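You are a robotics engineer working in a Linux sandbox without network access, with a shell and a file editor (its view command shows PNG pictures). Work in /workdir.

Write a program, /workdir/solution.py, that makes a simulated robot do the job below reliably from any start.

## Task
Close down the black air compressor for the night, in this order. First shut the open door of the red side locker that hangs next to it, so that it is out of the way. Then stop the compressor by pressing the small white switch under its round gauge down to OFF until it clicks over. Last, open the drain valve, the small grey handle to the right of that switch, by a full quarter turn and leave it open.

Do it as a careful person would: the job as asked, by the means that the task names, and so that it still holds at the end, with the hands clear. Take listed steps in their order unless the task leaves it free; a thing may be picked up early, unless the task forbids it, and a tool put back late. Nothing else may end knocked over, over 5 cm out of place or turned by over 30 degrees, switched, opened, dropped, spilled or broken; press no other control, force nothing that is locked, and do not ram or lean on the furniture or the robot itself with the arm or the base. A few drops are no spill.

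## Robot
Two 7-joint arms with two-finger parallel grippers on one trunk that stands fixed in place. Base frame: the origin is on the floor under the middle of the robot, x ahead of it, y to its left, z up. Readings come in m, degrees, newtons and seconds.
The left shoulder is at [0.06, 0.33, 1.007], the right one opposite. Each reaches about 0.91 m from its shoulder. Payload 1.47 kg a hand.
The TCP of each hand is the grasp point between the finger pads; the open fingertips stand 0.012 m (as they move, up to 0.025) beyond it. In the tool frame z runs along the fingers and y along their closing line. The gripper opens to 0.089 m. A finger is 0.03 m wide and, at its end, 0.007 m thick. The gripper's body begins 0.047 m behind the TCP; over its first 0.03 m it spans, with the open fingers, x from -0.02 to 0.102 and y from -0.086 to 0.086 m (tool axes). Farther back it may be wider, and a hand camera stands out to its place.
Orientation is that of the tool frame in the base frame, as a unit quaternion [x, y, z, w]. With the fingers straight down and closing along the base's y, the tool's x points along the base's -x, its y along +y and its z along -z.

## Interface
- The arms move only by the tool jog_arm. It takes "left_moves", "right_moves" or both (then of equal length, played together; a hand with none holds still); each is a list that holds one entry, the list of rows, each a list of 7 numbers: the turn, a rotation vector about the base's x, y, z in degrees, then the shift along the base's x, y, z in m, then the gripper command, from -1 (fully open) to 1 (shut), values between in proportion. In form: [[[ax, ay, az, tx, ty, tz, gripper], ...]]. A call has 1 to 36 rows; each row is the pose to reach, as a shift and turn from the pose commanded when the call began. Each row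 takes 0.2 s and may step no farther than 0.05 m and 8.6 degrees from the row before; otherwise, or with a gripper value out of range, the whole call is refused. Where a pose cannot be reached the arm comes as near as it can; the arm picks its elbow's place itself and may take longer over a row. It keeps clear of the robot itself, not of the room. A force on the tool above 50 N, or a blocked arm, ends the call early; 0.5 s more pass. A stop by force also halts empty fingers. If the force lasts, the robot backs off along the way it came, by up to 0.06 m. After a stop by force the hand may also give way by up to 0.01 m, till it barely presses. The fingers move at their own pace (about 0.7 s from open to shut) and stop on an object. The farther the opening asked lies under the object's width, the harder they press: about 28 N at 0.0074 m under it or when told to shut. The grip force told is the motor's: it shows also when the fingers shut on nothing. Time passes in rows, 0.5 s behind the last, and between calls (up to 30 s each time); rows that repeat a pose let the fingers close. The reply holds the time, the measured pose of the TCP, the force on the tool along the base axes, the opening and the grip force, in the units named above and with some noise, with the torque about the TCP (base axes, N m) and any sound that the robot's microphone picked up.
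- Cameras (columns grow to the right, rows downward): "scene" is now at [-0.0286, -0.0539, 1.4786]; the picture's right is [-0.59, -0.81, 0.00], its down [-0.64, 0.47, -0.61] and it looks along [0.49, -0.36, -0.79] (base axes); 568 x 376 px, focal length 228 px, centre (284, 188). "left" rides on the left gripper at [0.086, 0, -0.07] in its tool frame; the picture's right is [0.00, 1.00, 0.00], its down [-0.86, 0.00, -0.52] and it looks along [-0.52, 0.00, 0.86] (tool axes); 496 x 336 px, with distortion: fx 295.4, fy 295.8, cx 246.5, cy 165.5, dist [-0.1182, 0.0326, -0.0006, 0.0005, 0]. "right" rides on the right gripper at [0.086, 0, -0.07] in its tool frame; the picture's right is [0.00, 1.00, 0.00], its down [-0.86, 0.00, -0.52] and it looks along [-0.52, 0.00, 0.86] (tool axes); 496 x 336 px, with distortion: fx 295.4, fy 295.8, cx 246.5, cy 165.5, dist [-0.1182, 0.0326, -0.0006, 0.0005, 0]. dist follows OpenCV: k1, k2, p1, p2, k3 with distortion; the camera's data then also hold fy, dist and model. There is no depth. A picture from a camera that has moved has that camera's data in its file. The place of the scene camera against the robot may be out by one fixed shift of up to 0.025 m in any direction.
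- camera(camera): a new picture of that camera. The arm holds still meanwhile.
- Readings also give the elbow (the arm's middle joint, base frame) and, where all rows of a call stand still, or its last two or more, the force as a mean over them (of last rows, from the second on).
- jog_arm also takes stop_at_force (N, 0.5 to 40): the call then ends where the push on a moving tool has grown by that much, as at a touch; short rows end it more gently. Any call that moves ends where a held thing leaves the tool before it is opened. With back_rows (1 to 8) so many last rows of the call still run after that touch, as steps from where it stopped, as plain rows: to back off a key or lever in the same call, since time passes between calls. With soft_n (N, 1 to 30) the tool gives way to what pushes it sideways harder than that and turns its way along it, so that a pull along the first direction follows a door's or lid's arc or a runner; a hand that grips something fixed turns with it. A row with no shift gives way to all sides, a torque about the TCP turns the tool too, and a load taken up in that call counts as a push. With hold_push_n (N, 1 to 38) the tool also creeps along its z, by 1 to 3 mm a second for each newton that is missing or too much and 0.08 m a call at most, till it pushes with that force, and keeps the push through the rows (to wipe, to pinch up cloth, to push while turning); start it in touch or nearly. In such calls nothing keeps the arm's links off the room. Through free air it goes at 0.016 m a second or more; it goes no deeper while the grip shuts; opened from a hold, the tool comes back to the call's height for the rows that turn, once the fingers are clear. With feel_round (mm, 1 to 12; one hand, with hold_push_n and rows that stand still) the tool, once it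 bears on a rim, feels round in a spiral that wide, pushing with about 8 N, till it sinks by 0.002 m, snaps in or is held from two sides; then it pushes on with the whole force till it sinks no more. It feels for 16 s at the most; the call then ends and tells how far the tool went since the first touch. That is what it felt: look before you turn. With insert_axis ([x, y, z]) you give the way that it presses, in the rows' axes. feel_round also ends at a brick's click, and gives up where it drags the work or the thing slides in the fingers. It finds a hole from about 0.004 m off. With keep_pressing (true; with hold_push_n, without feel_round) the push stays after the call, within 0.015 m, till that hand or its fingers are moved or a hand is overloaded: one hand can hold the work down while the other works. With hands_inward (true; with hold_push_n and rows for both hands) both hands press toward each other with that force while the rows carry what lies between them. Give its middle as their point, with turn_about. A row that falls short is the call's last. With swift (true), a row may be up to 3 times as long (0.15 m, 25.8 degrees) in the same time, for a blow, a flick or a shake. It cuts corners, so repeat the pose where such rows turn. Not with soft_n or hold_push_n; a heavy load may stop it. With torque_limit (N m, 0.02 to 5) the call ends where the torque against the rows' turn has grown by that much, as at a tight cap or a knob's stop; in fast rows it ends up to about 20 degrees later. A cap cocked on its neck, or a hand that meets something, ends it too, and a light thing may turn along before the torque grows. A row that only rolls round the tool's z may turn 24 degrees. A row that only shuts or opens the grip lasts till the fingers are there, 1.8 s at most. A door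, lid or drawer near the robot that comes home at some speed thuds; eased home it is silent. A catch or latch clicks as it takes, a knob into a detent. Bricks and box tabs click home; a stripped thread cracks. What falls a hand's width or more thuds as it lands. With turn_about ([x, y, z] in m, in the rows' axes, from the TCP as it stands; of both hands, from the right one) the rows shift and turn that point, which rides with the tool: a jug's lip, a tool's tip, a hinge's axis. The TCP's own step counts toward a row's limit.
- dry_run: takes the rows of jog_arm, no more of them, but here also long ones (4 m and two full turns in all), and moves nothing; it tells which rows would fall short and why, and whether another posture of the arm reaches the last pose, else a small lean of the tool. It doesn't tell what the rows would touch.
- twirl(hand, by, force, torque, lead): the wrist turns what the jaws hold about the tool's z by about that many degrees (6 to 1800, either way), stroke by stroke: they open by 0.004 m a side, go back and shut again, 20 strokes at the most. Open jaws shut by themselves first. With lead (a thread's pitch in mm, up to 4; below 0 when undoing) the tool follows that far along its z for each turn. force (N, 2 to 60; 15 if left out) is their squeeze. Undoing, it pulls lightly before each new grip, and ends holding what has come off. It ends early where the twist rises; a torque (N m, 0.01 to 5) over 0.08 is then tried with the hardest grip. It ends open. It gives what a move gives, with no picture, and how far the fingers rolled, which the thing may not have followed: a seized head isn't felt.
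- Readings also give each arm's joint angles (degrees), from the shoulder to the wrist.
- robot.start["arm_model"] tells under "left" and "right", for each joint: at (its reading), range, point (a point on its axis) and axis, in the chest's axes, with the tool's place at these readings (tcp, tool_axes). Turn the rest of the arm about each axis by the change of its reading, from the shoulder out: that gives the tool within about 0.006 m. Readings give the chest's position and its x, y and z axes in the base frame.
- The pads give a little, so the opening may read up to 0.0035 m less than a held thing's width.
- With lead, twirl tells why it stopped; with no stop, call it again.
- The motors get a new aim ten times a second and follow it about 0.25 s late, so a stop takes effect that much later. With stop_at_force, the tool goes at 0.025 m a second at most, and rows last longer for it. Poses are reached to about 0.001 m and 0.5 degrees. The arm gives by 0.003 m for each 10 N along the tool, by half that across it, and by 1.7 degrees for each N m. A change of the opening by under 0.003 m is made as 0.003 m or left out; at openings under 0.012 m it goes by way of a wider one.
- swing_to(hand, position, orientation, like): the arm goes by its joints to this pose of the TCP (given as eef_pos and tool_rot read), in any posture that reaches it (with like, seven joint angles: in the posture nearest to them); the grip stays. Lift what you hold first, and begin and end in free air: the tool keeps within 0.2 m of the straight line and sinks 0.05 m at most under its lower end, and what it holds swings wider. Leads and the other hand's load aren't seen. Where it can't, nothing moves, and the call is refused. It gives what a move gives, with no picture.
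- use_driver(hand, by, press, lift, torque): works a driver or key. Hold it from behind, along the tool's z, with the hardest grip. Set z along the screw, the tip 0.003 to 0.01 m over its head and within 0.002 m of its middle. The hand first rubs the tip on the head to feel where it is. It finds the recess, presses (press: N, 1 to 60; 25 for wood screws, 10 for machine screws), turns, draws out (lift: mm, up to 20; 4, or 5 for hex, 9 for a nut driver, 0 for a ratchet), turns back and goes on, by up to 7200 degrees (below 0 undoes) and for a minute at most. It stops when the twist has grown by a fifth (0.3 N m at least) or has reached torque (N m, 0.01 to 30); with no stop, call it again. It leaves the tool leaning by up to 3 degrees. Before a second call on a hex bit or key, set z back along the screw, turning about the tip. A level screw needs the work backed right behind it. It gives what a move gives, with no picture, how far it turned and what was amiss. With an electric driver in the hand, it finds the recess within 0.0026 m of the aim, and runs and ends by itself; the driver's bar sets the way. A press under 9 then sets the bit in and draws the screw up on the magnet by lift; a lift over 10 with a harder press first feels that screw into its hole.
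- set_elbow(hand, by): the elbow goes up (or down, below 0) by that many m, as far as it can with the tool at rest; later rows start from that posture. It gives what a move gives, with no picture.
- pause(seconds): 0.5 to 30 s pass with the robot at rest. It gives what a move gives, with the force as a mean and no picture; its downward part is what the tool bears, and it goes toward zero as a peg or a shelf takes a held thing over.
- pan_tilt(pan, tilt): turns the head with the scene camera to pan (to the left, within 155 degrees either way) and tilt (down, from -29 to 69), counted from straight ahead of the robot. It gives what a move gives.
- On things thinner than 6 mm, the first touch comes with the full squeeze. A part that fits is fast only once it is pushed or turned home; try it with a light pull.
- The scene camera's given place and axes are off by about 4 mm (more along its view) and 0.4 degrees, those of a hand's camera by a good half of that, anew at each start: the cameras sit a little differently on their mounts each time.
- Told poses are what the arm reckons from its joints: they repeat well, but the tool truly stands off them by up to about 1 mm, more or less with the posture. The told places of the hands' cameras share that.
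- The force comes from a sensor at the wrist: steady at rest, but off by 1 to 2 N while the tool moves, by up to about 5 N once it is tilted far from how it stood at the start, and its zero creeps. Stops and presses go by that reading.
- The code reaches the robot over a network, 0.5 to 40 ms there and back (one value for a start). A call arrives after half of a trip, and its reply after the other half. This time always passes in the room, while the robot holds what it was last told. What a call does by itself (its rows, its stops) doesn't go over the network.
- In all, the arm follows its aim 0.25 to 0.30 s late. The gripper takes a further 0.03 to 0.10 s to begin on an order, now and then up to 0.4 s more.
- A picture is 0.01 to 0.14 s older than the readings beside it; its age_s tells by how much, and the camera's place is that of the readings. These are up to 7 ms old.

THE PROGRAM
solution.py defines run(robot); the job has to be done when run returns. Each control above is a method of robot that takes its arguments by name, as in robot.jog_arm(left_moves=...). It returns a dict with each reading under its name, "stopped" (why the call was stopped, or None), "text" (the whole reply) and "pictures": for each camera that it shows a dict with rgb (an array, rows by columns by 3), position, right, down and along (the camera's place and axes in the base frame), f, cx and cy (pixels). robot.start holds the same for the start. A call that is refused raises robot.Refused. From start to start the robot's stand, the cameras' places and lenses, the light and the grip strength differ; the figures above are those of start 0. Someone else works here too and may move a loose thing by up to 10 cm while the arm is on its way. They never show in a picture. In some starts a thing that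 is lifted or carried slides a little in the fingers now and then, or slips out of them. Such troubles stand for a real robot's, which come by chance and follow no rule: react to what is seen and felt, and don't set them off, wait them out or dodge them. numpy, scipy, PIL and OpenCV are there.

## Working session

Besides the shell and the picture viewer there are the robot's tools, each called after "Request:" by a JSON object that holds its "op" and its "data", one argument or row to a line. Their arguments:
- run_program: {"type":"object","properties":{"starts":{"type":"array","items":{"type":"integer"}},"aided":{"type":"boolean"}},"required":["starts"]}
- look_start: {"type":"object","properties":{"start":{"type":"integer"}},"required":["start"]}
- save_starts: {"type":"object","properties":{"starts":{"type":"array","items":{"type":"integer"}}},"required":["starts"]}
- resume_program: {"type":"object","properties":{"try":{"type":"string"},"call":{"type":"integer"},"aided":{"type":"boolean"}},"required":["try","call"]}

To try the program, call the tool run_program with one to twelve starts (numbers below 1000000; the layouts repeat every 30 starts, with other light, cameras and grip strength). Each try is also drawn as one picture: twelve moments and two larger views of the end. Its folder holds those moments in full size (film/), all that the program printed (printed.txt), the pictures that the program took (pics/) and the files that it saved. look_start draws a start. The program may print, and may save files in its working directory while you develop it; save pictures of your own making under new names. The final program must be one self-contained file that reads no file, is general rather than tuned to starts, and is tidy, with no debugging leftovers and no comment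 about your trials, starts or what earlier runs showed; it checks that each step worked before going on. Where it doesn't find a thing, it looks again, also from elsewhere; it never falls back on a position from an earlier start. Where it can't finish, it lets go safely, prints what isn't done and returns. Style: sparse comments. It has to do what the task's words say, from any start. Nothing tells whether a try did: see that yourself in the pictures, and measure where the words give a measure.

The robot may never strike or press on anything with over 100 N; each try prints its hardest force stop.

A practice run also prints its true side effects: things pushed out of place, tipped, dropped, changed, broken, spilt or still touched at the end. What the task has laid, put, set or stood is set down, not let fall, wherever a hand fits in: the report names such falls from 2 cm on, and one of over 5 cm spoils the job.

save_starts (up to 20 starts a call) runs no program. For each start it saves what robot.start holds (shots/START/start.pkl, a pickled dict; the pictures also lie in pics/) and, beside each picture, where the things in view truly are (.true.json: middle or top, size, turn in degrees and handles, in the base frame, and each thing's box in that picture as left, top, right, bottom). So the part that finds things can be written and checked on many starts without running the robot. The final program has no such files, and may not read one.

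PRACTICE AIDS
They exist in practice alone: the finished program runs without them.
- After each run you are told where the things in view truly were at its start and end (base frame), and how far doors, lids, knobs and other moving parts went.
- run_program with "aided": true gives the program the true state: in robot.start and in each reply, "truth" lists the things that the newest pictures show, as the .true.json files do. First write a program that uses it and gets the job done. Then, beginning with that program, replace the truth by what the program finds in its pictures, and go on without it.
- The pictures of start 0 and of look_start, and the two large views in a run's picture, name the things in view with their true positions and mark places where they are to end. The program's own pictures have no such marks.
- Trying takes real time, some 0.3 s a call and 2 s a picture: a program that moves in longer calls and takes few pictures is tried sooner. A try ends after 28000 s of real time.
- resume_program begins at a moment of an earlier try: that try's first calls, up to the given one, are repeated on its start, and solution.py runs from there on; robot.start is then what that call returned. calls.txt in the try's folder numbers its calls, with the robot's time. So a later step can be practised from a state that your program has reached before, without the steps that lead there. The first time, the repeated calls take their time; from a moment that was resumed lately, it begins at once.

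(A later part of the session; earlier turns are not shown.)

Request:
{"op": "run_program", "data": {
  "starts": [4,5,6,7,8,9,10,11,12,13,14,15]
}}

```text
start 4: the program ran to its end; ended at 117 s after 74 calls; force stops 0; side effects: none; picture: runs/014_start4/film.png
truly, at the start (base frame, m): side locker door middle [0.623, 0.122, 0.7], turned to 40.0 degrees (shut 0.0, open 100.0); compressor switch middle [0.688, -0.205, 0.653], turned to 25.0 degrees (shut -25.0, open 25.0); drain valve middle [0.683, -0.285, 0.65], turned to -0.0 degrees (shut 0.0, open 90.0); pressure needle middle [0.697, -0.21, 0.787], turned to -106.4 degrees (shut -135.0, open 135.0)
truly, at the end (base frame, m): side locker door middle [0.724, 0.152, 0.7], turned to -0.0 degrees (shut 0.0, open 100.0); compressor switch middle [0.688, -0.205, 0.637], turned to -24.9 degrees (shut -25.0, open 25.0); drain valve middle [0.683, -0.295, 0.66], turned to 90.0 degrees (shut 0.0, open 90.0); pressure needle middle [0.697, -0.21, 0.794], turned to -68.1 degrees (shut -135.0, open 135.0)
truly, parts that move: side locker door turns from 0 (shut) to 100 (open) degrees: 40 at the start, -0 to 40 on the way, -0 at the end; compressor switch turns from -25 (shut) to 25 (open) degrees: 25 at the start, -24.9 to 25 on the way, -24.9 at the end; drain valve turns from 0 (shut) to 90 (open) degrees: -0 at the start, -0 to 90 on the way, 90 at the end; pressure needle turns from -135 (shut) to 135 (open) degrees: -106.4 at the start, -106.4 to 108.4 on the way, -68.1 at the end
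DBG locker [7.14e-01 2.00e-04 0.00e+00] -0.02 39.4 0.921
DBG stance left [ 36.  -5.   8. 144. -96.  57. -44.] [62, 58, None, None, 51, 49]
DBG travel right [ 116.  -36.  -86.   81.  -36.   99. -156.] [[-70.0, -20.0, 0.0, 80.0, 0.0, 80.0, 0.0]] 3.6
DBG travel left [  20.   -1.    5.   98.    0.   83. -156.] [[31.0, -3.0, 8.0, 104.0, -19.0, 69.0, -132.0], [29.0, -2.0, 12.0, 128.0, -66.0, 57.0, -72.0], [36.0, -5.0, 8.0, 144.0, -96.0, 57.0, -44.0]] 18.0
DBG door push True -0.0025 click [-2.2, 0.4, -1.0]
DBG stance left [  26.    7.    4.   80.   -0.   93. -125.] [61, 63, 61, 49, 52, 56]
DBG travel left [  22.   -1.   -2.  139. -117.   42.  -40.] [[25.0, 4.0, 3.0, 114.0, -66.0, 64.0, -88.0], [26.0, 7.0, 4.0, 80.0, -0.0, 93.0, -125.0]] 40.3
DBG door -0.6759148421767158 0.9301848661576382
DBG spots [([-0.006, -0.2, 0.645], 0.82), ([-0.011, -0.212, 0.645], 0.57), ([-0.007, -0.209, 0.644], 0.72)]
DBG stance right [  32.   38.    2.  132. -120.   62.  -20.] [None, 43, None, 56, None, 32, None, 36, None, 33]
DBG travel left [  23.    7.    8.   80.   -1.   93. -124.] [[-70.0, -20.0, 0.0, 80.0, 0.0, 80.0, 0.0]] 49.8
DBG hop left [ -8.  -2.   5.  80.  -1.  89. -83.] [  6.  -2.  -8.  80.  -1.  88. -82.] 0.021
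DBG travel right [-69. -20.  -1.  80.  -1.  80.   1.] [[32.0, 38.0, 2.0, 132.0, -120.0, 62.0, -20.0]] 61.9
DBG controls [ 0.699  -0.2019  0.6466] 23.1 0.1 0.91
DBG switch 0.02 False click [-0.3, -0.2, -0.2]
DBG controls [ 0.6989 -0.2025  0.6442] -20.3 -0.8 0.97
DBG arc [-2.3 -1.1 -6.3]
DBG end [-0.0018 -0.0012  0.0028] [-3.4 -0.6 -0.3] True
DBG controls [ 0.6976 -0.2017  0.6462] -22.4 90.1 0.95
The door is shut, the switch is OFF and the drain valve is open.

start 5: the program ran to its end; ended at 111 s after 71 calls; force stops 0; side effects: none; picture: runs/014_start5/film.png
truly, at the start (base frame, m): side locker door middle [0.673, 0.121, 0.7], turned to 40.0 degrees (shut 0.0, open 100.0); compressor switch middle [0.738, -0.205, 0.653], turned to 25.0 degrees (shut -25.0, open 25.0); drain valve middle [0.733, -0.285, 0.65], turned to -0.0 degrees (shut 0.0, open 90.0); pressure needle middle [0.747, -0.21, 0.787], turned to -106.6 degrees (shut -135.0, open 135.0)
truly, at the end (base frame, m): side locker door middle [0.774, 0.152, 0.7], turned to -0.0 degrees (shut 0.0, open 100.0); compressor switch middle [0.738, -0.205, 0.637], turned to -25.0 degrees (shut -25.0, open 25.0); drain valve middle [0.733, -0.295, 0.66], turned to 90.0 degrees (shut 0.0, open 90.0); pressure needle middle [0.747, -0.211, 0.795], turned to -63.3 degrees (shut -135.0, open 135.0)
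truly, parts that move: side locker door turns from 0 (shut) to 100 (open) degrees: 40 at the start, -0 to 40 on the way, -0 at the end; compressor switch turns from -25 (shut) to 25 (open) degrees: 25 at the start, -25 to 25 on the way, -25 at the end; drain valve turns from 0 (shut) to 90 (open) degrees: -0 at the start, -0 to 90 on the way, 90 at the end; pressure needle turns from -135 (shut) to 135 (open) degrees: -106.6 at the start, -106.6 to 105.8 on the way, -63.3 at the end
DBG locker [ 7.618e-01 -3.000e-04  0.000e+00] -0.23 39.4 0.93
DBG stance left [  21.    1.   18.  137. -100.   54.  -44.] [63, 60, None, None, 51, None]
DBG travel right [  77.  -30.  -51.  112.  -23.   88. -149.] [[-70.0, -20.0, 0.0, 80.0, 0.0, 80.0, 0.0]] 3.5
DBG travel left [  15.   -1.   13.  100.    0.   81. -152.] [[23.0, 7.0, 20.0, 125.0, -46.0, 72.0, -83.0], [21.0, 1.0, 18.0, 137.0, -100.0, 54.0, -44.0]] 14.5
DBG door push True -0.0039 click [-4.0, 1.0, -2.5]
DBG stance left [ -17.   30.   69.   66.  -28.  101. -137.] [62, None, 61, None, 47, None]
DBG travel left [  10.    7.    8.  130. -119.   40.  -41.] [[-17.0, 30.0, 69.0, 66.0, -28.0, 101.0, -137.0]] 35.7
DBG door -0.2817310954070227 0.9338696809797816
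DBG spots [([-0.009, -0.203, 0.646], 0.74), ([-0.009, -0.209, 0.645], 0.61), ([-0.006, -0.208, 0.643], 0.65)]
DBG stance right [  30.   41.    1.  124. -121.   58.  -23.] [None, 47, None, 56, None, 33, None, 36, None, 33]
DBG travel left [ -16.   28.   67.   66.  -27.  101. -137.] [[-70.0, -20.0, 0.0, 80.0, 0.0, 80.0, 0.0]] 43.2
DBG travel right [-68. -20.  -1.  80.  -1.  80.   0.] [[30.0, 41.0, 1.0, 124.0, -121.0, 58.0, -23.0]] 56.1
DBG controls [ 0.7513 -0.2021  0.6435] 25.4 0.8 0.89
DBG switch 0.02 False click [0.1, -0.2, 2.4]
DBG controls [ 0.7506 -0.2022  0.6426] -20.1 0.4 0.97
DBG arc [-2.4 -0.3 -6.1]
DBG end [-0.0014 -0.0005  0.0037] [-1.  -2.1 -6.3] False
DBG controls [ 0.7499 -0.2025  0.6435] -22.0 90.4 0.95
The door is shut, the switch is OFF and the drain valve is open.

start 6: the program ran to its end; ended at 112 s after 74 calls; force stops 0; side effects: none; picture: runs/014_start6/film.png
truly, at the start (base frame, m): side locker door middle [0.319, 0.562, 0.7], turned to 40.0 degrees (shut 0.0, open 100.0); compressor switch middle [0.596, 0.377, 0.653], turned to 25.0 degrees (shut -25.0, open 25.0); drain valve middle [0.649, 0.317, 0.65], turned to -0.0 degrees (shut 0.0, open 90.0); pressure needle middle [0.605, 0.38, 0.788], turned to -99.4 degrees (shut -135.0, open 135.0); top tool chest drawer middle [0.08, 1.142, 0.975], slid to 0.0 (shut 0.0, open 0.302); second tool chest drawer middle [0.08, 1.141, 0.919], slid to 0.0 (shut 0.0, open 0.302)
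truly, at the end (base frame, m): side locker door middle [0.369, 0.655, 0.7], turned to -0.0 degrees (shut 0.0, open 100.0); compressor switch middle [0.596, 0.377, 0.637], turned to -24.9 degrees (shut -25.0, open 25.0); drain valve middle [0.656, 0.31, 0.66], turned to 90.0 degrees (shut 0.0, open 90.0); pressure needle middle [0.606, 0.379, 0.795], turned to -64.5 degrees (shut -135.0, open 135.0)
truly, parts that move: side locker door turns from 0 (shut) to 100 (open) degrees: 40 at the start, -0 to 40 on the way, -0 at the end; compressor switch turns from -25 (shut) to 25 (open) degrees: 25 at the start, -24.9 to 25 on the way, -24.9 at the end; drain valve turns from 0 (shut) to 90 (open) degrees: -0 at the start, -0 to 90 on the way, 90 at the end; pressure needle turns from -135 (shut) to 135 (open) degrees: -99.4 at the start, -99.4 to 108.4 on the way, -64.5 at the end; top tool chest drawer slides from 0 (shut) to 302 (open) mm: 0 at the start, 0 to 0 on the way, 0 at the end; second tool chest drawer slides from 0 (shut) to 302 (open) mm: 0 at the start, 0 to 0 on the way, 0 at the end
DBG locker [0.4767 0.5393 0.    ] 46.07 39.4 0.856
DBG stance left [-34. -60.  33. 160. 156. -45.  72.] [None, None, None, None, 27, None]
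DBG travel right [  41.   18.    5.   75.   -2.   87. -134.] [[-70.0, -20.0, 0.0, 80.0, 0.0, 80.0, 0.0]] 3.5
DBG hop right [-21.  -3.   2.  78.  -1.  83. -59.] [ -8.  -3. -10.  78.  -2.  83. -59.] 0.02
DBG travel left [-79. -11.  -8.  94.  -2.  98.  93.] [[-58.0, -27.0, -11.0, 111.0, 47.0, 68.0, 78.0], [-41.0, -37.0, 8.0, 128.0, 82.0, 24.0, 79.0], [-19.0, -49.0, 32.0, 153.0, 124.0, -26.0, 75.0], [-34.0, -60.0, 33.0, 160.0, 156.0, -45.0, 72.0]] 16.9
DBG door push True -0.0028 click [0.7, -1.7, -0.5]
DBG stance left [-119.  -71.   30.  120.   34.  124.  138.] [61, None, 55, None, 53, None]
DBG travel left [-44. -48.   9. 159. 132. -26.  67.] [[-78.0, -50.0, 17.0, 148.0, 92.0, 34.0, 106.0], [-105.0, -65.0, 26.0, 139.0, 73.0, 88.0, 120.0], [-119.0, -71.0, 30.0, 120.0, 34.0, 124.0, 138.0]] 43.1
DBG hop left [-85. -53.  19. 146.  87.  48. 110.] [-81. -53.  18. 146.  85.  44. 111.] 0.016
DBG hop left [-92. -57.  22. 144.  82.  61. 113.] [-87. -56.  20. 144.  80.  58. 114.] 0.018
DBG hop left [-98. -61.  24. 141.  77.  74. 117.] [-94. -60.  23. 142.  76.  70. 118.] 0.021
DBG hop left [-105.  -65.   26.  139.   73.   88.  120.] [-100.  -63.   25.  140.   70.   84.  121.] 0.023
DBG hop left [-110.  -67.   27.  133.   60.  100.  126.] [-105.  -65.   27.  133.   58.   96.  128.] 0.021
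DBG hop left [-114.  -69.   29.  126.   47.  112.  132.] [-111.  -68.   28.  127.   46.  109.  134.] 0.018
DBG door 1.1300513015532305 0.950345544690467
DBG spots [([-0.021, -0.197, 0.645], 0.76), ([0.071, -0.076, 0.645], 0.08), ([-0.016, -0.2, 0.643], 0.73)]
DBG stance left [-99. -52. 134. 129. -68.  33. -21.] [60, None, 47, None, 49, None, 6, None, None, None]
DBG travel left [-116.  -70.   30.  120.   34.  122.  140.] [[-105.0, -67.0, 59.0, 123.0, -0.0, 103.0, 118.0], [-83.0, -65.0, 116.0, 127.0, -41.0, 81.0, 56.0], [-99.0, -52.0, 134.0, 129.0, -68.0, 33.0, -21.0]] 54.7
DBG controls [0.6031 0.3888 0.6467] 22.9 0.0 0.79
DBG switch 0.02 False click [0.7, -1.1, -1.3]
DBG controls [0.6026 0.3884 0.6449] -19.1 -0.3 0.96
DBG arc [-1.3 -2.3 -6.3]
DBG end [-0.0022 -0.0007  0.0016] [  2.2  -5.5 -11.1] False
DBG controls [0.6024 0.3878 0.6471] -24.5 89.7 0.89
The door is shut, the switch is OFF and the drain valve is open.

start 7: the program ran to its end; ended at 111 s after 72 calls; force stops 0; side effects: none; picture: runs/014_start7/film.png
truly, at the start (base frame, m): side locker door middle [0.623, 0.121, 0.7], turned to 40.0 degrees (shut 0.0, open 100.0); compressor switch middle [0.688, -0.205, 0.653], turned to 25.0 degrees (shut -25.0, open 25.0); drain valve middle [0.683, -0.285, 0.65], turned to -0.0 degrees (shut 0.0, open 90.0); pressure needle middle [0.697, -0.21, 0.787], turned to -106.8 degrees (shut -135.0, open 135.0)
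truly, at the end (base frame, m): side locker door middle [0.724, 0.152, 0.7], turned to -0.0 degrees (shut 0.0, open 100.0); compressor switch middle [0.688, -0.205, 0.637], turned to -25.0 degrees (shut -25.0, open 25.0); drain valve middle [0.683, -0.295, 0.66], turned to 90.0 degrees (shut 0.0, open 90.0); pressure needle middle [0.697, -0.211, 0.794], turned to -64.7 degrees (shut -135.0, open 135.0)
truly, parts that move: side locker door turns from 0 (shut) to 100 (open) degrees: 40 at the start, -0 to 40 on the way, -0 at the end; compressor switch turns from -25 (shut) to 25 (open) degrees: 25 at the start, -25 to 25 on the way, -25 at the end; drain valve turns from 0 (shut) to 90 (open) degrees: -0 at the start, -0 to 90 on the way, 90 at the end; pressure needle turns from -135 (shut) to 135 (open) degrees: -106.8 at the start, -106.8 to 106.8 on the way, -64.7 at the end
DBG locker [ 0.7098 -0.0024  0.    ] -0.13 39.3 0.911
DBG stance left [ 36.  -5.   8. 144. -95.  58. -44.] [63, 60, None, None, 51, 51]
DBG travel right [  80.  -30.  -42.  103.  -20.   99. -142.] [[-70.0, -20.0, 0.0, 80.0, 0.0, 80.0, 0.0]] 3.6
DBG travel left [  27.   -6.    2.  100.    0.   85. -151.] [[38.0, 1.0, 11.0, 130.0, -42.0, 75.0, -82.0], [36.0, -5.0, 8.0, 144.0, -95.0, 58.0, -44.0]] 14.5
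DBG door push True -0.0063 click [-0.7, 0.4, 0.6]
DBG stance left [  27.    6.    4.   81.   -0.   93. -124.] [61, 63, 61, 52, 51, 57]
DBG travel left [  23.   -1.   -2.  139. -117.   43.  -40.] [[25.0, 4.0, 3.0, 115.0, -66.0, 64.0, -88.0], [27.0, 6.0, 4.0, 81.0, -0.0, 93.0, -124.0]] 35.4
DBG door -0.4085221820797366 0.9119666298842176
DBG spots [([-0.004, -0.196, 0.644], 0.87), ([-0.01, -0.204, 0.645], 0.63), ([-0.009, -0.213, 0.646], 0.72)]
DBG stance right [  32.   38.    3.  132. -119.   63.  -20.] [None, 43, None, 56, None, 31, None, 36, None, 33]
DBG travel left [  24.    6.    8.   81.   -1.   93. -124.] [[-70.0, -20.0, 0.0, 80.0, 0.0, 80.0, 0.0]] 44.9
DBG hop left [ -8.  -3.   5.  81.  -1.  89. -83.] [  7.  -3.  -8.  81.  -1.  88. -82.] 0.021
DBG travel right [-68. -20.  -1.  80.  -0.  80.   0.] [[-34.0, -5.0, -2.0, 100.0, -50.0, 75.0, -7.0], [32.0, 38.0, 3.0, 132.0, -119.0, 63.0, -20.0]] 57.7
DBG controls [ 0.705  -0.2015  0.6472] 23.5 0.4 0.9
DBG switch 0.02 False click [0.7, 1.7, 3.8]
DBG controls [ 0.7045 -0.2019  0.6453] -19.5 -1.0 0.98
DBG arc [-2.3 -0.9 -6. ]
DBG end [-0.0015 -0.0012  0.0018] [-1.4  1.3  0.5] True
DBG controls [ 0.7044 -0.2019  0.6464] -22.1 90.6 0.95
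The door is shut, the switch is OFF and the drain valve is open.

start 8: the program ran to its end; ended at 115 s after 72 calls; force stops 0; side effects: none; picture: runs/014_start8/film.png
truly, at the start (base frame, m): side locker door middle [0.673, 0.121, 0.7], turned to 40.0 degrees (shut 0.0, open 100.0); compressor switch middle [0.738, -0.205, 0.653], turned to 25.0 degrees (shut -25.0, open 25.0); drain valve middle [0.733, -0.285, 0.65], turned to -0.0 degrees (shut 0.0, open 90.0); pressure needle middle [0.747, -0.21, 0.787], turned to -106.8 degrees (shut -135.0, open 135.0)
truly, at the end (base frame, m): side locker door middle [0.774, 0.152, 0.7], turned to -0.0 degrees (shut 0.0, open 100.0); compressor switch middle [0.738, -0.205, 0.637], turned to -24.9 degrees (shut -25.0, open 25.0); drain valve middle [0.733, -0.295, 0.66], turned to 90.0 degrees (shut 0.0, open 90.0); pressure needle middle [0.747, -0.211, 0.794], turned to -68.2 degrees (shut -135.0, open 135.0)
truly, parts that move: side locker door turns from 0 (shut) to 100 (open) degrees: 40 at the start, -0 to 40 on the way, -0 at the end; compressor switch turns from -25 (shut) to 25 (open) degrees: 25 at the start, -24.9 to 25 on the way, -24.9 at the end; drain valve turns from 0 (shut) to 90 (open) degrees: -0 at the start, -0 to 90 on the way, 90 at the end; pressure needle turns from -135 (shut) to 135 (open) degrees: -106.8 at the start, -106.8 to 89.3 on the way, -68.2 at the end
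DBG locker [ 0.7622 -0.0038  0.    ] 0.19 39.2 0.933
DBG stance left [ 44.   2.  -5. 136. -99.  54. -45.] [62, 60, None, None, 51, None]
DBG travel right [  84.  -24.  -46.   99.  -17.   98. -142.] [[-70.0, -20.0, 0.0, 80.0, 0.0, 80.0, 0.0]] 3.5
DBG travel left [  40.   -8.  -13.   90.   -2.   98. -153.] [[47.0, 6.0, -3.0, 122.0, -46.0, 76.0, -84.0], [44.0, 2.0, -5.0, 136.0, -99.0, 54.0, -45.0]] 15.5
DBG door push True -0.0053 click [-0.4, 0.2, 0.6]
DBG stance left [ -12.   26.   60.   65.  -23.  100. -139.] [61, None, 61, None, 47, None]
DBG travel left [  30.    7.  -12.  129. -117.   39.  -40.] [[-12.0, 26.0, 60.0, 65.0, -23.0, 100.0, -139.0]] 37.0
DBG door 0.19426398714473586 0.9226806302870925
DBG spots [([-0.007, -0.203, 0.644], 0.87), ([-0.018, -0.205, 0.645], 0.63), ([-0.011, -0.205, 0.643], 0.69)]
DBG stance right [  29.   41.   -0.  124. -123.   58.  -23.] [None, 47, None, 56, None, 35, None, 36, None, 33]
DBG travel left [ -11.   26.   58.   66.  -22.  100. -139.] [[-70.0, -20.0, 0.0, 80.0, 0.0, 80.0, 0.0]] 44.7
DBG travel right [-69. -20.  -1.  80.  -1.  80.   0.] [[29.0, 41.0, -0.0, 124.0, -123.0, 58.0, -23.0]] 58.4
DBG hop right [-36.   0.  -1.  95. -41.  73.  -7.] [-47.   0.  11.  95. -41.  73.  -7.] 0.017
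DBG controls [ 0.7515 -0.2066  0.6462] 23.4 0.7 0.89
DBG switch 0.02 False click [0.3, 0.1, 0.1]
DBG controls [ 0.7511 -0.2065  0.6449] -19.9 -0.1 0.98
DBG arc [-2.3  1.3 -5. ]
DBG end [-0.0014 -0.0008  0.0018] [ -1.1  -2.6 -10.1] False
DBG controls [ 0.7498 -0.2065  0.6459] -21.5 90.8 0.95
The door is shut, the switch is OFF and the drain valve is open.

start 9: the program ran to its end; ended at 109 s after 70 calls; force stops 0; side effects: none; picture: runs/014_start9/film.png
truly, at the start (base frame, m): side locker door middle [0.562, -0.319, 0.7], turned to 40.0 degrees (shut 0.0, open 100.0); compressor switch middle [0.377, -0.596, 0.653], turned to 25.0 degrees (shut -25.0, open 25.0); drain valve middle [0.317, -0.649, 0.65], turned to -0.0 degrees (shut 0.0, open 90.0); pressure needle middle [0.38, -0.606, 0.787], turned to -107.1 degrees (shut -135.0, open 135.0)
truly, at the end (base frame, m): side locker door middle [0.655, -0.369, 0.7], turned to -0.0 degrees (shut 0.0, open 100.0); compressor switch middle [0.377, -0.596, 0.637], turned to -25.0 degrees (shut -25.0, open 25.0); drain valve middle [0.31, -0.656, 0.66], turned to 90.0 degrees (shut 0.0, open 90.0)
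truly, parts that move: side locker door turns from 0 (shut) to 100 (open) degrees: 40 at the start, -0 to 40 on the way, -0 at the end; compressor switch turns from -25 (shut) to 25 (open) degrees: 25 at the start, -25 to 25 on the way, -25 at the end; drain valve turns from 0 (shut) to 90 (open) degrees: -0 at the start, -0 to 90 on the way, 90 at the end; pressure needle turns from -135 (shut) to 135 (open) degrees: -107.1 at the start, -107.1 to 98.2 on the way, 98.2 at the end; top tool chest drawer slides from 0 (shut) to 302 (open) mm: 0 at the start, 0 to 0 on the way, 0 at the end; second tool chest drawer slides from 0 (shut) to 302 (open) mm: 0 at the start, 0 to 0 on the way, 0 at the end; third tool chest drawer slides from 0 (shut) to 302 (open) mm: 0 at the start, 0 to 0 on the way, 0 at the end
DBG locker [ 0.5409 -0.4719  0.    ] -44.97 41.2 0.922
DBG stance left [  46.   26.   16.  106. -116.   41.  -52.] [61, 47, None, None, 43, 45]
DBG travel right [-70. -27.  37. 104.  16.  99. 147.] [[-70.0, -20.0, 0.0, 80.0, 0.0, 80.0, 0.0]] 3.7
DBG travel left [  40.   19.    6.   69.   -2.   92. -134.] [[56.0, 5.0, 18.0, 89.0, -75.0, 64.0, -89.0], [46.0, 26.0, 16.0, 106.0, -116.0, 41.0, -52.0]] 14.3
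DBG door push True -0.001 click [-3.9, 1.9, 1.0]
DBG stance right [  -0.  -16.    9.  105.    2.   91. -127.] [None, 68, None, 61, None, 60]
DBG travel left [  38.   39.   10.   84. -120.   26.  -56.] [[-70.0, -20.0, 0.0, 80.0, 0.0, 80.0, 0.0]] 34.4
DBG hop left [-29.   2.   4.  82. -45.  60. -21.] [-18.   2.  -8.  82. -44.  59. -21.] 0.017
DBG travel right [-70. -20.  -0.  80.  -0.  80.   0.] [[-0.0, -16.0, 9.0, 105.0, 2.0, 91.0, -127.0]] 45.5
DBG door 0.07252948210022064 0.9452254797838886
DBG spots [([-0.016, -0.206, 0.645], 0.84), ([-0.102, -0.034, 0.645], 0.13), ([-0.014, -0.206, 0.643], 0.76)]
DBG stance right [  0.  40.  13. 145. -82.  79. -12.] [None, None, None, None, None, None, None, 35, None, 29]
DBG travel right [  -4.  -16.   12.  104.    3.   91. -127.] [[0.0, 40.0, 13.0, 145.0, -82.0, 79.0, -12.0]] 56.3
DBG controls [ 0.3893 -0.6047  0.6441] 22.9 0.1 0.9
DBG switch 0.02 False click [-0.3, 1.5, 6.7]
DBG controls [ 0.3887 -0.6044  0.6423] -20.5 -0.7 0.95
DBG arc [ 1.4 -1.  -4.6]
DBG end [-0.0013  0.0001  0.0057] [-1.7  0.1 -5.8] False
DBG controls [ 0.3883 -0.6028  0.6432] -22.3 89.8 0.94
The door is shut, the switch is OFF and the drain valve is open.

start 10: the program ran to its end; ended at 113 s after 74 calls; force stops 0; side effects: none; picture: runs/014_start10/film.png
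truly, at the start (base frame, m): side locker door middle [0.623, 0.121, 0.7], turned to 40.0 degrees (shut 0.0, open 100.0); compressor switch middle [0.688, -0.205, 0.653], turned to 25.0 degrees (shut -25.0, open 25.0); drain valve middle [0.683, -0.285, 0.65], turned to -0.0 degrees (shut 0.0, open 90.0); pressure needle middle [0.697, -0.21, 0.787], turned to -107.0 degrees (shut -135.0, open 135.0)
truly, at the end (base frame, m): side locker door middle [0.724, 0.152, 0.7], turned to -0.0 degrees (shut 0.0, open 100.0); compressor switch middle [0.688, -0.205, 0.637], turned to -24.9 degrees (shut -25.0, open 25.0); drain valve middle [0.683, -0.295, 0.66], turned to 90.0 degrees (shut 0.0, open 90.0); pressure needle middle [0.697, -0.211, 0.794], turned to -67.6 degrees (shut -135.0, open 135.0)
truly, parts that move: side locker door turns from 0 (shut) to 100 (open) degrees: 40 at the start, -0 to 40 on the way, -0 at the end; compressor switch turns from -25 (shut) to 25 (open) degrees: 25 at the start, -24.9 to 25 on the way, -24.9 at the end; drain valve turns from 0 (shut) to 90 (open) degrees: -0 at the start, -0 to 90 on the way, 90 at the end; pressure needle turns from -135 (shut) to 135 (open) degrees: -107 at the start, -107 to 108.4 on the way, -67.6 at the end
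DBG locker [ 0.7128 -0.0018  0.    ] 0.01 39.1 0.909
DBG stance left [ 47.  -5.  -2. 144. -96.  58. -44.] [62, 61, None, None, 51, 52]
DBG travel right [  99.  -37.  -56.  103.  -31.   99. -136.] [[-70.0, -20.0, 0.0, 80.0, 0.0, 80.0, 0.0]] 3.4
DBG travel left [  52.   -7.  -22.   96.   -3.   91. -150.] [[52.0, 1.0, -4.0, 129.0, -44.0, 77.0, -82.0], [47.0, -5.0, -2.0, 144.0, -96.0, 58.0, -44.0]] 16.4
DBG door push True -0.0037 click [-0.8, 0.1, 0.2]
DBG stance left [  31.    7.   -1.   80.    0.   93. -125.] [60, 63, 61, 50, 51, 57]
DBG travel left [  35.   -1.  -14.  139. -117.   43.  -40.] [[34.0, 4.0, -6.0, 114.0, -66.0, 65.0, -88.0], [31.0, 7.0, -1.0, 80.0, 0.0, 93.0, -125.0]] 37.2
DBG door -0.17378876977318686 0.9219986017882263
DBG spots [([-0.004, -0.205, 0.645], 0.83), ([-0.016, -0.209, 0.645], 0.65), ([-0.01, -0.208, 0.644], 0.7)]
DBG stance right [  32.   38.    1.  132. -121.   62.  -19.] [None, 42, None, 55, None, 33, None, 36, None, 33]
DBG travel left [  34.    7.   -4.   80.    0.   93. -125.] [[-70.0, -20.0, 0.0, 80.0, 0.0, 80.0, 0.0]] 46.4
DBG hop left [ 11.   1.  -3.  80.   0.  90. -97.] [ 22.   1. -15.  80.   0.  90. -98.] 0.017
DBG hop left [ -1.  -2.  -3.  80.   0.  89. -83.] [ 16.  -2. -19.  80.  -0.  89. -83.] 0.025
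DBG travel right [-69. -20.  -1.  80.  -0.  80.   0.] [[32.0, 38.0, 1.0, 132.0, -121.0, 62.0, -19.0]] 60.1
DBG controls [ 0.7    -0.2052  0.6467] 22.5 0.9 0.89
DBG switch 0.02 False click [-0.6, -0.6, 1.3]
DBG controls [ 0.7    -0.2058  0.6452] -20.1 -0.4 0.96
DBG arc [-1.4  1.4 -4.5]
DBG end [-0.0013 -0.001   0.0021] [-2.3 -2.9 -9.9] False
DBG controls [ 0.6994 -0.2056  0.6458] -22.2 90.5 0.94
The door is shut, the switch is OFF and the drain valve is open.

start 11: the program ran to its end; ended at 109 s after 72 calls; force stops 0; side effects: none; picture: runs/014_start11/film.png
truly, at the start (base frame, m): side locker door middle [0.673, 0.121, 0.7], turned to 40.0 degrees (shut 0.0, open 100.0); compressor switch middle [0.738, -0.205, 0.653], turned to 25.0 degrees (shut -25.0, open 25.0); drain valve middle [0.733, -0.285, 0.65], turned to -0.0 degrees (shut 0.0, open 90.0); pressure needle middle [0.747, -0.21, 0.787], turned to -106.8 degrees (shut -135.0, open 135.0)
truly, at the end (base frame, m): side locker door middle [0.774, 0.152, 0.7], turned to -0.0 degrees (shut 0.0, open 100.0); compressor switch middle [0.738, -0.205, 0.637], turned to -25.0 degrees (shut -25.0, open 25.0); drain valve middle [0.733, -0.295, 0.66], turned to 90.0 degrees (shut 0.0, open 90.0); pressure needle middle [0.747, -0.211, 0.795], turned to -61.1 degrees (shut -135.0, open 135.0)
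truly, parts that move: side locker door turns from 0 (shut) to 100 (open) degrees: 40 at the start, -0 to 40 on the way, -0 at the end; compressor switch turns from -25 (shut) to 25 (open) degrees: 25 at the start, -25 to 25 on the way, -25 at the end; drain valve turns from 0 (shut) to 90 (open) degrees: -0 at the start, -0 to 90 on the way, 90 at the end; pressure needle turns from -135 (shut) to 135 (open) degrees: -106.8 at the start, -106.8 to 102.3 on the way, -61.1 at the end
DBG locker [0.7644 0.0041 0.    ] -0.11 39.8 0.924
DBG stance left [  44.    1.   -6.  137. -100.   54.  -44.] [62, 60, None, None, 51, None]
DBG travel right [  82.  -24.  -45.  101.  -17.   96. -142.] [[-70.0, -20.0, 0.0, 80.0, 0.0, 80.0, 0.0]] 3.3
DBG travel left [  40.   -9.  -12.   99.   -2.   90. -152.] [[47.0, 5.0, -3.0, 124.0, -47.0, 74.0, -83.0], [44.0, 1.0, -6.0, 137.0, -100.0, 54.0, -44.0]] 14.7
DBG door push True -0.0018 click [0.8, 1.5, -0.8]
DBG stance left [ -17.   29.   68.   66.  -28.  101. -137.] [61, None, 60, None, 45, None]
DBG travel left [  31.    7.  -14.  130. -118.   38.  -39.] [[-17.0, 29.0, 68.0, 66.0, -28.0, 101.0, -137.0]] 35.4
DBG door -0.37044128785058006 0.9347206930196893
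DBG spots [([-0.01, -0.208, 0.644], 0.88), ([-0.014, -0.199, 0.646], 0.67), ([-0.009, -0.207, 0.643], 0.67)]
DBG stance right [  30.   41.    0.  124. -122.   58.  -23.] [None, 47, None, 56, None, 34, None, 36, None, 33]
DBG travel left [ -16.   28.   66.   66.  -26.  100. -138.] [[-70.0, -20.0, 0.0, 80.0, 0.0, 80.0, 0.0]] 42.5
DBG travel right [-68. -20.  -1.  80.  -0.  80.   0.] [[30.0, 41.0, 0.0, 124.0, -122.0, 58.0, -23.0]] 54.7
DBG controls [ 0.7523 -0.2029  0.644 ] 23.5 0.5 0.92
DBG switch 0.02 False click [-0.7, 0.3, 3.2]
DBG controls [ 0.7515 -0.203   0.6424] -19.6 -0.6 0.98
DBG arc [-2.6 -0.6 -6.4]
DBG end [-0.0007 -0.0019  0.0035] [ 0.3 -2.2 -6.5] False
DBG controls [ 0.7504 -0.2028  0.6434] -21.3 90.3 0.96
The door is shut, the switch is OFF and the drain valve is open.

start 12: the program ran to its end; ended at 112 s after 72 calls; force stops 0; side effects: none; picture: runs/014_start12/film.png
truly, at the start (base frame, m): side locker door middle [0.562, -0.319, 0.7], turned to 40.0 degrees (shut 0.0, open 100.0); compressor switch middle [0.377, -0.596, 0.653], turned to 25.0 degrees (shut -25.0, open 25.0); drain valve middle [0.317, -0.649, 0.65], turned to -0.0 degrees (shut 0.0, open 90.0); pressure needle middle [0.38, -0.606, 0.787], turned to -107.3 degrees (shut -135.0, open 135.0)
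truly, at the end (base frame, m): side locker door middle [0.655, -0.369, 0.7], turned to -0.0 degrees (shut 0.0, open 100.0); compressor switch middle [0.377, -0.596, 0.637], turned to -25.0 degrees (shut -25.0, open 25.0); drain valve middle [0.31, -0.656, 0.66], turned to 90.0 degrees (shut 0.0, open 90.0)
truly, parts that move: side locker door turns from 0 (shut) to 100 (open) degrees: 40 at the start, -0 to 40 on the way, -0 at the end; compressor switch turns from -25 (shut) to 25 (open) degrees: 25 at the start, -25 to 25 on the way, -25 at the end; drain valve turns from 0 (shut) to 90 (open) degrees: -0 at the start, -0 to 90 on the way, 90 at the end; pressure needle turns from -135 (shut) to 135 (open) degrees: -107.3 at the start, -107.3 to 103.4 on the way, 103.4 at the end; top tool chest drawer slides from 0 (shut) to 302 (open) mm: 0 at the start, 0 to 0 on the way, 0 at the end; second tool chest drawer slides from 0 (shut) to 302 (open) mm: 0 at the start, 0 to 0 on the way, 0 at the end; third tool chest drawer slides from 0 (shut) to 302 (open) mm: 0 at the start, 0 to 0 on the way, 0 at the end
DBG locker [ 0.5416 -0.4753  0.    ] -44.99 40.1 0.933
DBG stance left [  45.   26.   16.  104. -116.   40.  -52.] [62, 48, None, None, None, 45]
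DBG travel right [-66. -24.  30. 101.  12. 100. 144.] [[-70.0, -20.0, 0.0, 80.0, 0.0, 80.0, 0.0]] 3.3
DBG travel left [  41.   11.   11.   68.   -2.  101. -129.] [[47.0, -3.0, 14.0, 80.0, -45.0, 75.0, -96.0], [51.0, 2.0, 16.0, 91.0, -76.0, 48.0, -76.0], [45.0, 26.0, 16.0, 104.0, -116.0, 40.0, -52.0]] 14.3
DBG door push True 0.0022 click [-1.8, 2.7, 0.7]
DBG stance right [  -1.  -16.    9.  105.    2.   91. -127.] [None, 68, None, 60, None, 60]
DBG travel left [  15.   46.   44.   87. -128.   40.  -68.] [[-70.0, -20.0, 0.0, 80.0, 0.0, 80.0, 0.0]] 36.2
DBG travel right [-67. -20.  -2.  80.  -1.  80.   1.] [[-1.0, -16.0, 9.0, 105.0, 2.0, 91.0, -127.0]] 48.6
DBG door 0.3074825232150651 0.9443502189822156
DBG spots [([-0.014, -0.204, 0.644], 0.84), ([-0.107, -0.049, 0.645], 0.24), ([-0.016, -0.205, 0.642], 0.68)]
DBG stance right [  3.  40.  10. 144. -82.  77. -12.] [None, None, None, None, None, None, None, 36, None, 29]
DBG travel right [  -1.  -16.    9.  105.    2.   91. -127.] [[3.0, 40.0, 10.0, 144.0, -82.0, 77.0, -12.0]] 58.1
DBG controls [ 0.3858 -0.6096  0.6451] 23.1 -0.4 0.89
DBG switch 0.02 False click [2.0, 0.2, 4.8]
DBG controls [ 0.3855 -0.6102  0.6433] -20.6 -1.2 0.97
DBG arc [ 1.9  1.6 -3.8]
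DBG end [-0.0007 -0.001   0.0018] [-1.   2.6 -3.3] True
DBG controls [ 0.3854 -0.6093  0.6441] -21.9 90.5 0.97
The door is shut, the switch is OFF and the drain valve is open.

start 13: the program ran to its end; ended at 114 s after 72 calls; force stops 0; side effects: none; picture: runs/014_start13/film.png
truly, at the start (base frame, m): side locker door middle [0.623, 0.121, 0.7], turned to 40.0 degrees (shut 0.0, open 100.0); compressor switch middle [0.688, -0.205, 0.653], turned to 25.0 degrees (shut -25.0, open 25.0); drain valve middle [0.683, -0.285, 0.65], turned to -0.0 degrees (shut 0.0, open 90.0); pressure needle middle [0.697, -0.21, 0.787], turned to -106.4 degrees (shut -135.0, open 135.0)
truly, at the end (base frame, m): side locker door middle [0.724, 0.152, 0.7], turned to -0.0 degrees (shut 0.0, open 100.0); compressor switch middle [0.688, -0.205, 0.637], turned to -24.9 degrees (shut -25.0, open 25.0); drain valve middle [0.683, -0.295, 0.66], turned to 90.0 degrees (shut 0.0, open 90.0); pressure needle middle [0.697, -0.211, 0.795], turned to -62.1 degrees (shut -135.0, open 135.0)
truly, parts that move: side locker door turns from 0 (shut) to 100 (open) degrees: 40 at the start, -0 to 40 on the way, -0 at the end; compressor switch turns from -25 (shut) to 25 (open) degrees: 25 at the start, -24.9 to 25 on the way, -24.9 at the end; drain valve turns from 0 (shut) to 90 (open) degrees: -0 at the start, -0 to 90 on the way, 90 at the end; pressure needle turns from -135 (shut) to 135 (open) degrees: -106.4 at the start, -106.4 to 108.4 on the way, -62.1 at the end
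DBG locker [ 0.7134 -0.0051  0.    ] -0.12 39.1 0.935
DBG stance left [ 47.  -5.  -2. 144. -96.  58. -44.] [62, 60, None, None, 51, 51]
DBG travel right [  74.  -15.  -56.   98.  -13.   90. -161.] [[-70.0, -20.0, 0.0, 80.0, 0.0, 80.0, 0.0]] 3.4
DBG travel left [  40.  -10.  -13.   93.   -2.   97. -154.] [[49.0, 1.0, -1.0, 128.0, -44.0, 79.0, -83.0], [47.0, -5.0, -2.0, 144.0, -96.0, 58.0, -44.0]] 15.4
DBG door push True -0.0025 click [-0.8, -0.3, 0.1]
DBG stance left [  31.    7.   -1.   80.    0.   93. -125.] [61, 63, 61, 51, 51, 57]
DBG travel left [  36.   -1.  -15.  139. -116.   43.  -40.] [[35.0, 4.0, -6.0, 114.0, -66.0, 65.0, -88.0], [31.0, 7.0, -1.0, 80.0, 0.0, 93.0, -125.0]] 36.4
DBG door -0.5428166470249979 0.9034805365507456
DBG spots [([-0.006, -0.2, 0.645], 0.7), ([-0.017, -0.209, 0.645], 0.63), ([-0.01, -0.206, 0.644], 0.7)]
DBG stance right [  32.   37.    2.  133. -121.   62.  -19.] [None, 41, None, 55, None, 33, None, 36, None, 33]
DBG travel left [  34.    7.   -4.   80.    0.   93. -125.] [[-70.0, -20.0, 0.0, 80.0, 0.0, 80.0, 0.0]] 45.8
DBG hop left [ 11.   1.  -3.  80.   0.  90. -97.] [ 22.   1. -15.  80.   1.  90. -98.] 0.016
DBG hop left [ -1.  -2.  -3.  80.   0.  89. -83.] [ 16.  -2. -19.  80.  -0.  89. -83.] 0.025
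DBG travel right [-68. -20.  -1.  80.  -1.  80.   0.] [[32.0, 37.0, 2.0, 133.0, -121.0, 62.0, -19.0]] 59.0
DBG controls [ 0.6972 -0.2038  0.6447] 26.0 -0.8 0.88
DBG switch 0.02 False click [-0.6, -0.6, -0.4]
DBG controls [ 0.6965 -0.2036  0.6438] -19.3 -1.1 0.98
DBG arc [-2.4 -1.  -5.8]
DBG end [-0.0008 -0.0009  0.0048] [-1.6 -3.5 -7.4] False
DBG controls [ 0.6969 -0.2039  0.645 ] -22.3 89.4 0.95
The door is shut, the switch is OFF and the drain valve is open.

start 14: the program ran to its end; ended at 112 s after 72 calls; force stops 0; side effects: none; picture: runs/014_start14/film.png
truly, at the start (base frame, m): side locker door middle [0.673, 0.121, 0.7], turned to 40.0 degrees (shut 0.0, open 100.0); compressor switch middle [0.738, -0.205, 0.653], turned to 25.0 degrees (shut -25.0, open 25.0); drain valve middle [0.733, -0.285, 0.65], turned to -0.0 degrees (shut 0.0, open 90.0); pressure needle middle [0.747, -0.21, 0.787], turned to -106.2 degrees (shut -135.0, open 135.0)
truly, at the end (base frame, m): side locker door middle [0.774, 0.152, 0.7], turned to -0.0 degrees (shut 0.0, open 100.0); compressor switch middle [0.738, -0.205, 0.637], turned to -25.0 degrees (shut -25.0, open 25.0); drain valve middle [0.733, -0.295, 0.66], turned to 90.0 degrees (shut 0.0, open 90.0); pressure needle middle [0.747, -0.211, 0.794], turned to -66.9 degrees (shut -135.0, open 135.0)
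truly, parts that move: side locker door turns from 0 (shut) to 100 (open) degrees: 40 at the start, -0 to 40 on the way, -0 at the end; compressor switch turns from -25 (shut) to 25 (open) degrees: 25 at the start, -25 to 25 on the way, -25 at the end; drain valve turns from 0 (shut) to 90 (open) degrees: -0 at the start, -0 to 90 on the way, 90 at the end; pressure needle turns from -135 (shut) to 135 (open) degrees: -106.2 at the start, -106.2 to 83.3 on the way, -66.9 at the end
DBG locker [ 0.7663 -0.0062  0.    ] -0.54 40.8 0.924
DBG stance left [ 44.   3.  -5. 135. -99.  55. -45.] [62, 60, None, None, 51, None]
DBG travel right [   8.   -2.    4.   98.    0.   84. -168.] [[-70.0, -20.0, 0.0, 80.0, 0.0, 80.0, 0.0]] 3.4
DBG travel left [  40.  -11.  -12.  103.   -2.   87. -152.] [[47.0, 6.0, -3.0, 124.0, -46.0, 74.0, -84.0], [44.0, 3.0, -5.0, 135.0, -99.0, 55.0, -45.0]] 16.3
DBG door push True 0.0014 click [-1.4, 4.5, 1.1]
DBG stance left [ -11.   28.   60.   64.  -24.  101. -139.] [61, None, 60, None, 45, None]
DBG travel left [  32.    8.  -14.  129. -116.   39.  -40.] [[-11.0, 28.0, 60.0, 64.0, -24.0, 101.0, -139.0]] 37.3
DBG door -0.5579128559684271 0.9447284083591373
DBG spots [([-0.011, -0.202, 0.644], 0.82), ([-0.008, -0.214, 0.646], 0.64), ([-0.005, -0.209, 0.643], 0.66)]
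DBG stance right [  30.   41.    0.  124. -121.   58.  -23.] [None, 47, None, 56, None, 33, None, 36, None, 33]
DBG travel left [ -10.   27.   58.   64.  -23.  100. -140.] [[-70.0, -20.0, 0.0, 80.0, 0.0, 80.0, 0.0]] 44.8
DBG travel right [-66. -20.  -2.  80.  -2.  80.   1.] [[30.0, 41.0, 0.0, 124.0, -121.0, 58.0, -23.0]] 58.3
DBG hop right [-30.   3.  -1.  97. -47.  72.  -8.] [-41.   3.  10.  96. -47.  72.  -8.] 0.016
DBG controls [ 0.7553 -0.207   0.6449] 23.1 -0.3 0.91
DBG switch 0.02 False click [-3.5, -1.1, 2.2]
DBG controls [ 0.7551 -0.207   0.6434] -19.5 -0.6 0.98
DBG arc [-2.5  0.2 -5. ]
DBG end [-0.0014  0.0008  0.0021] [-5.7 -1.8 -0.7] True
DBG controls [ 0.7548 -0.2072  0.6444] -22.2 90.8 0.95
The door is shut, the switch is OFF and the drain valve is open.

start 15: the program ran to its end; ended at 109 s after 75 calls; force stops 0; side effects: none; picture: runs/014_start15/film.png
truly, at the start (base frame, m): side locker door middle [0.319, 0.562, 0.7], turned to 40.0 degrees (shut 0.0, open 100.0); compressor switch middle [0.596, 0.377, 0.653], turned to 25.0 degrees (shut -25.0, open 25.0); drain valve middle [0.649, 0.317, 0.65], turned to -0.0 degrees (shut 0.0, open 90.0); pressure needle middle [0.605, 0.38, 0.788], turned to -98.8 degrees (shut -135.0, open 135.0); top tool chest drawer middle [0.08, 1.142, 0.975], slid to 0.0 (shut 0.0, open 0.302); second tool chest drawer middle [0.08, 1.141, 0.919], slid to 0.0 (shut 0.0, open 0.302); third tool chest drawer middle [0.077, 1.138, 0.857], slid to 0.0 (shut 0.0, open 0.302)
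truly, at the end (base frame, m): side locker door middle [0.369, 0.655, 0.7], turned to -0.0 degrees (shut 0.0, open 100.0); compressor switch middle [0.596, 0.377, 0.637], turned to -24.9 degrees (shut -25.0, open 25.0); drain valve middle [0.656, 0.31, 0.66], turned to 90.0 degrees (shut 0.0, open 90.0); pressure needle middle [0.606, 0.379, 0.795], turned to -60.3 degrees (shut -135.0, open 135.0)
truly, parts that move: side locker door turns from 0 (shut) to 100 (open) degrees: 40 at the start, -0 to 40 on the way, -0 at the end; compressor switch turns from -25 (shut) to 25 (open) degrees: 25 at the start, -24.9 to 25 on the way, -24.9 at the end; drain valve turns from 0 (shut) to 90 (open) degrees: -0 at the start, -0 to 90 on the way, 90 at the end; pressure needle turns from -135 (shut) to 135 (open) degrees: -98.8 at the start, -98.8 to 108.4 on the way, -60.3 at the end; top tool chest drawer slides from 0 (shut) to 302 (open) mm: 0 at the start, 0 to 0 on the way, 0 at the end; second tool chest drawer slides from 0 (shut) to 302 (open) mm: 0 at the start, 0 to 0 on the way, 0 at the end; third tool chest drawer slides from 0 (shut) to 302 (open) mm: 0 at the start, 0 to 0 on the way, 0 at the end; vice jaw slides from 0 (shut) to 80 (open) mm: 20 at the start, 20 to 20 on the way, 20 at the end
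DBG locker [0.4761 0.5389 0.    ] 45.23 40.2 0.856
DBG stance left [-33. -60.  32. 160. 156. -45.  71.] [None, None, None, None, 27, None]
DBG travel right [  40.   22.    6.   60.   -2.   98. -134.] [[-70.0, -20.0, 0.0, 80.0, 0.0, 80.0, 0.0]] 3.6
DBG hop right [-21.  -1.   3.  71.  -1.  88. -60.] [ -8.  -1.  -9.  71.  -1.  88. -59.] 0.018
DBG travel left [-85. -13.  -3.  99.  -1.  94.  92.] [[-63.0, -28.0, -7.0, 115.0, 48.0, 65.0, 77.0], [-44.0, -38.0, 10.0, 130.0, 82.0, 23.0, 78.0], [-19.0, -49.0, 32.0, 153.0, 124.0, -26.0, 75.0], [-33.0, -60.0, 32.0, 160.0, 156.0, -45.0, 71.0]] 13.5
DBG door push True -0.0001 click [-1.0, -1.3, 0.9]
DBG stance left [-118.  -71.   30.  120.   34.  123.  138.] [61, None, 55, None, 53, None]
DBG travel left [-43. -48.   7. 159. 132. -25.  65.] [[-77.0, -49.0, 16.0, 148.0, 92.0, 34.0, 105.0], [-104.0, -64.0, 26.0, 139.0, 72.0, 87.0, 119.0], [-118.0, -71.0, 30.0, 120.0, 34.0, 123.0, 138.0]] 39.2
DBG hop left [-84. -53.  19. 146.  87.  47. 109.] [-80. -52.  17. 146.  85.  44. 109.] 0.016
DBG hop left [-91. -57.  21. 144.  82.  61. 112.] [-87. -56.  20. 144.  80.  57. 113.] 0.018
DBG hop left [-98. -61.  23. 142.  77.  74. 116.] [-93. -59.  22. 142.  75.  70. 116.] 0.02
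DBG hop left [-104.  -64.   26.  139.   72.   87.  119.] [-100.  -63.   25.  140.   70.   83.  120.] 0.022
DBG hop left [-109.  -66.   27.  133.   60.   99.  125.] [-105.  -65.   27.  133.   57.   96.  127.] 0.021
DBG hop left [-114.  -69.   28.  127.   47.  111.  132.] [-110.  -67.   28.  127.   45.  109.  134.] 0.019
DBG door 0.8758781616109762 0.9507987929762055
DBG spots [([-0.015, -0.199, 0.645], 0.72), ([0.078, -0.047, 0.645], 0.05), ([-0.013, -0.201, 0.643], 0.72)]
DBG stance left [-100.  -52.  134.  129.  -71.   33.  -20.] [60, None, 45, None, 48, None, 8, None, None, None]
DBG travel left [-116.  -69.   30.  120.   33.  121.  140.] [[-105.0, -67.0, 59.0, 123.0, -1.0, 102.0, 118.0], [-86.0, -45.0, 92.0, 132.0, -24.0, 70.0, 93.0], [-91.0, -51.0, 110.0, 129.0, -42.0, 40.0, 44.0], [-100.0, -52.0, 134.0, 129.0, -71.0, 33.0, -20.0]] 50.5
DBG controls [0.6032 0.3857 0.6453] 24.1 -0.3 0.77
DBG switch 0.02 False click [-0.3, -0.4, 0.8]
DBG controls [0.6054 0.388  0.6442] -21.1 0.3 0.95
DBG arc [-1.6 -1.8 -5.6]
DBG end [-0.002  -0.0002  0.0016] [ 1.5 -3.6 -9. ] False
DBG controls [0.6041 0.3867 0.6446] -21.3 90.4 0.93
The door is shut, the switch is OFF and the drain valve is open.
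```

Request:
{"op": "save_starts", "data": {
  "starts": [60,63,66,69,72,75,78,81,84,87,93,96,105,123,126,135,153,156,165,183]
}}

```text
shots/60: start.pkl, pics/000_scene.true.json, pics/000_right.true.json, pics/000_left.true.json
shots/63: start.pkl, pics/000_scene.true.json, pics/000_right.true.json, pics/000_left.true.json
shots/66: start.pkl, pics/000_scene.true.json, pics/000_right.true.json, pics/000_left.true.json
shots/69: start.pkl, pics/000_scene.true.json, pics/000_right.true.json, pics/000_left.true.json
shots/72: start.pkl, pics/000_scene.true.json, pics/000_right.true.json, pics/000_left.true.json
start 75: the simulator could not run this start; take another
shots/78: start.pkl, pics/000_scene.true.json, pics/000_right.true.json, pics/000_left.true.json
shots/81: start.pkl, pics/000_scene.true.json, pics/000_right.true.json, pics/000_left.true.json
shots/84: start.pkl, pics/000_scene.true.json, pics/000_right.true.json, pics/000_left.true.json
shots/87: start.pkl, pics/000_scene.true.json, pics/000_right.true.json, pics/000_left.true.json
shots/93: start.pkl, pics/000_scene.true.json, pics/000_right.true.json, pics/000_left.true.json
shots/96: start.pkl, pics/000_scene.true.json, pics/000_right.true.json, pics/000_left.true.json
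shots/105: start.pkl, pics/000_scene.true.json, pics/000_right.true.json, pics/000_left.true.json
shots/123: start.pkl, pics/000_scene.true.json, pics/000_right.true.json, pics/000_left.true.json
shots/126: start.pkl, pics/000_scene.true.json, pics/000_right.true.json, pics/000_left.true.json
shots/135: start.pkl, pics/000_scene.true.json, pics/000_right.true.json, pics/000_left.true.json
shots/153: start.pkl, pics/000_scene.true.json, pics/000_right.true.json, pics/000_left.true.json
shots/156: start.pkl, pics/000_scene.true.json, pics/000_right.true.json, pics/000_left.true.json
shots/165: start.pkl, pics/000_scene.true.json, pics/000_right.true.json, pics/000_left.true.json
shots/183: start.pkl, pics/000_scene.true.json, pics/000_right.true.json, pics/000_left.true.json
```

Request:
{"op": "save_starts", "data": {
  "starts": [40,41,42,43,44,45,46,47,48,49,50,51,52,53,54,55,56,57,58,59]
}}

```text
shots/40: start.pkl, pics/000_scene.true.json, pics/000_right.true.json, pics/000_left.true.json
shots/41: start.pkl, pics/000_scene.true.json, pics/000_right.true.json, pics/000_left.true.json
shots/42: start.pkl, pics/000_scene.true.json, pics/000_right.true.json, pics/000_left.true.json
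shots/43: start.pkl, pics/000_scene.true.json, pics/000_right.true.json, pics/000_left.true.json
shots/44: start.pkl, pics/000_scene.true.json, pics/000_right.true.json, pics/000_left.true.json
shots/45: start.pkl, pics/000_scene.true.json, pics/000_right.true.json, pics/000_left.true.json
shots/46: start.pkl, pics/000_scene.true.json, pics/000_right.true.json, pics/000_left.true.json
shots/47: start.pkl, pics/000_scene.true.json, pics/000_right.true.json, pics/000_left.true.json
shots/48: start.pkl, pics/000_scene.true.json, pics/000_right.true.json, pics/000_left.true.json
shots/49: start.pkl, pics/000_scene.true.json, pics/000_right.true.json, pics/000_left.true.json
shots/50: start.pkl, pics/000_scene.true.json, pics/000_right.true.json, pics/000_left.true.json
shots/51: start.pkl, pics/000_scene.true.json, pics/000_right.true.json, pics/000_left.true.json
shots/52: start.pkl, pics/000_scene.true.json, pics/000_right.true.json, pics/000_left.true.json
shots/53: start.pkl, pics/000_scene.true.json, pics/000_right.true.json, pics/000_left.true.json
shots/54: start.pkl, pics/000_scene.true.json, pics/000_right.true.json, pics/000_left.true.json
shots/55: start.pkl, pics/000_scene.true.json, pics/000_right.true.json, pics/000_left.true.json
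shots/56: start.pkl, pics/000_scene.true.json, pics/000_right.true.json, pics/000_left.true.json
shots/57: start.pkl, pics/000_scene.true.json, pics/000_right.true.json, pics/000_left.true.json
shots/58: start.pkl, pics/000_scene.true.json, pics/000_right.true.json, pics/000_left.true.json
shots/59: start.pkl, pics/000_scene.true.json, pics/000_right.true.json, pics/000_left.true.json
```

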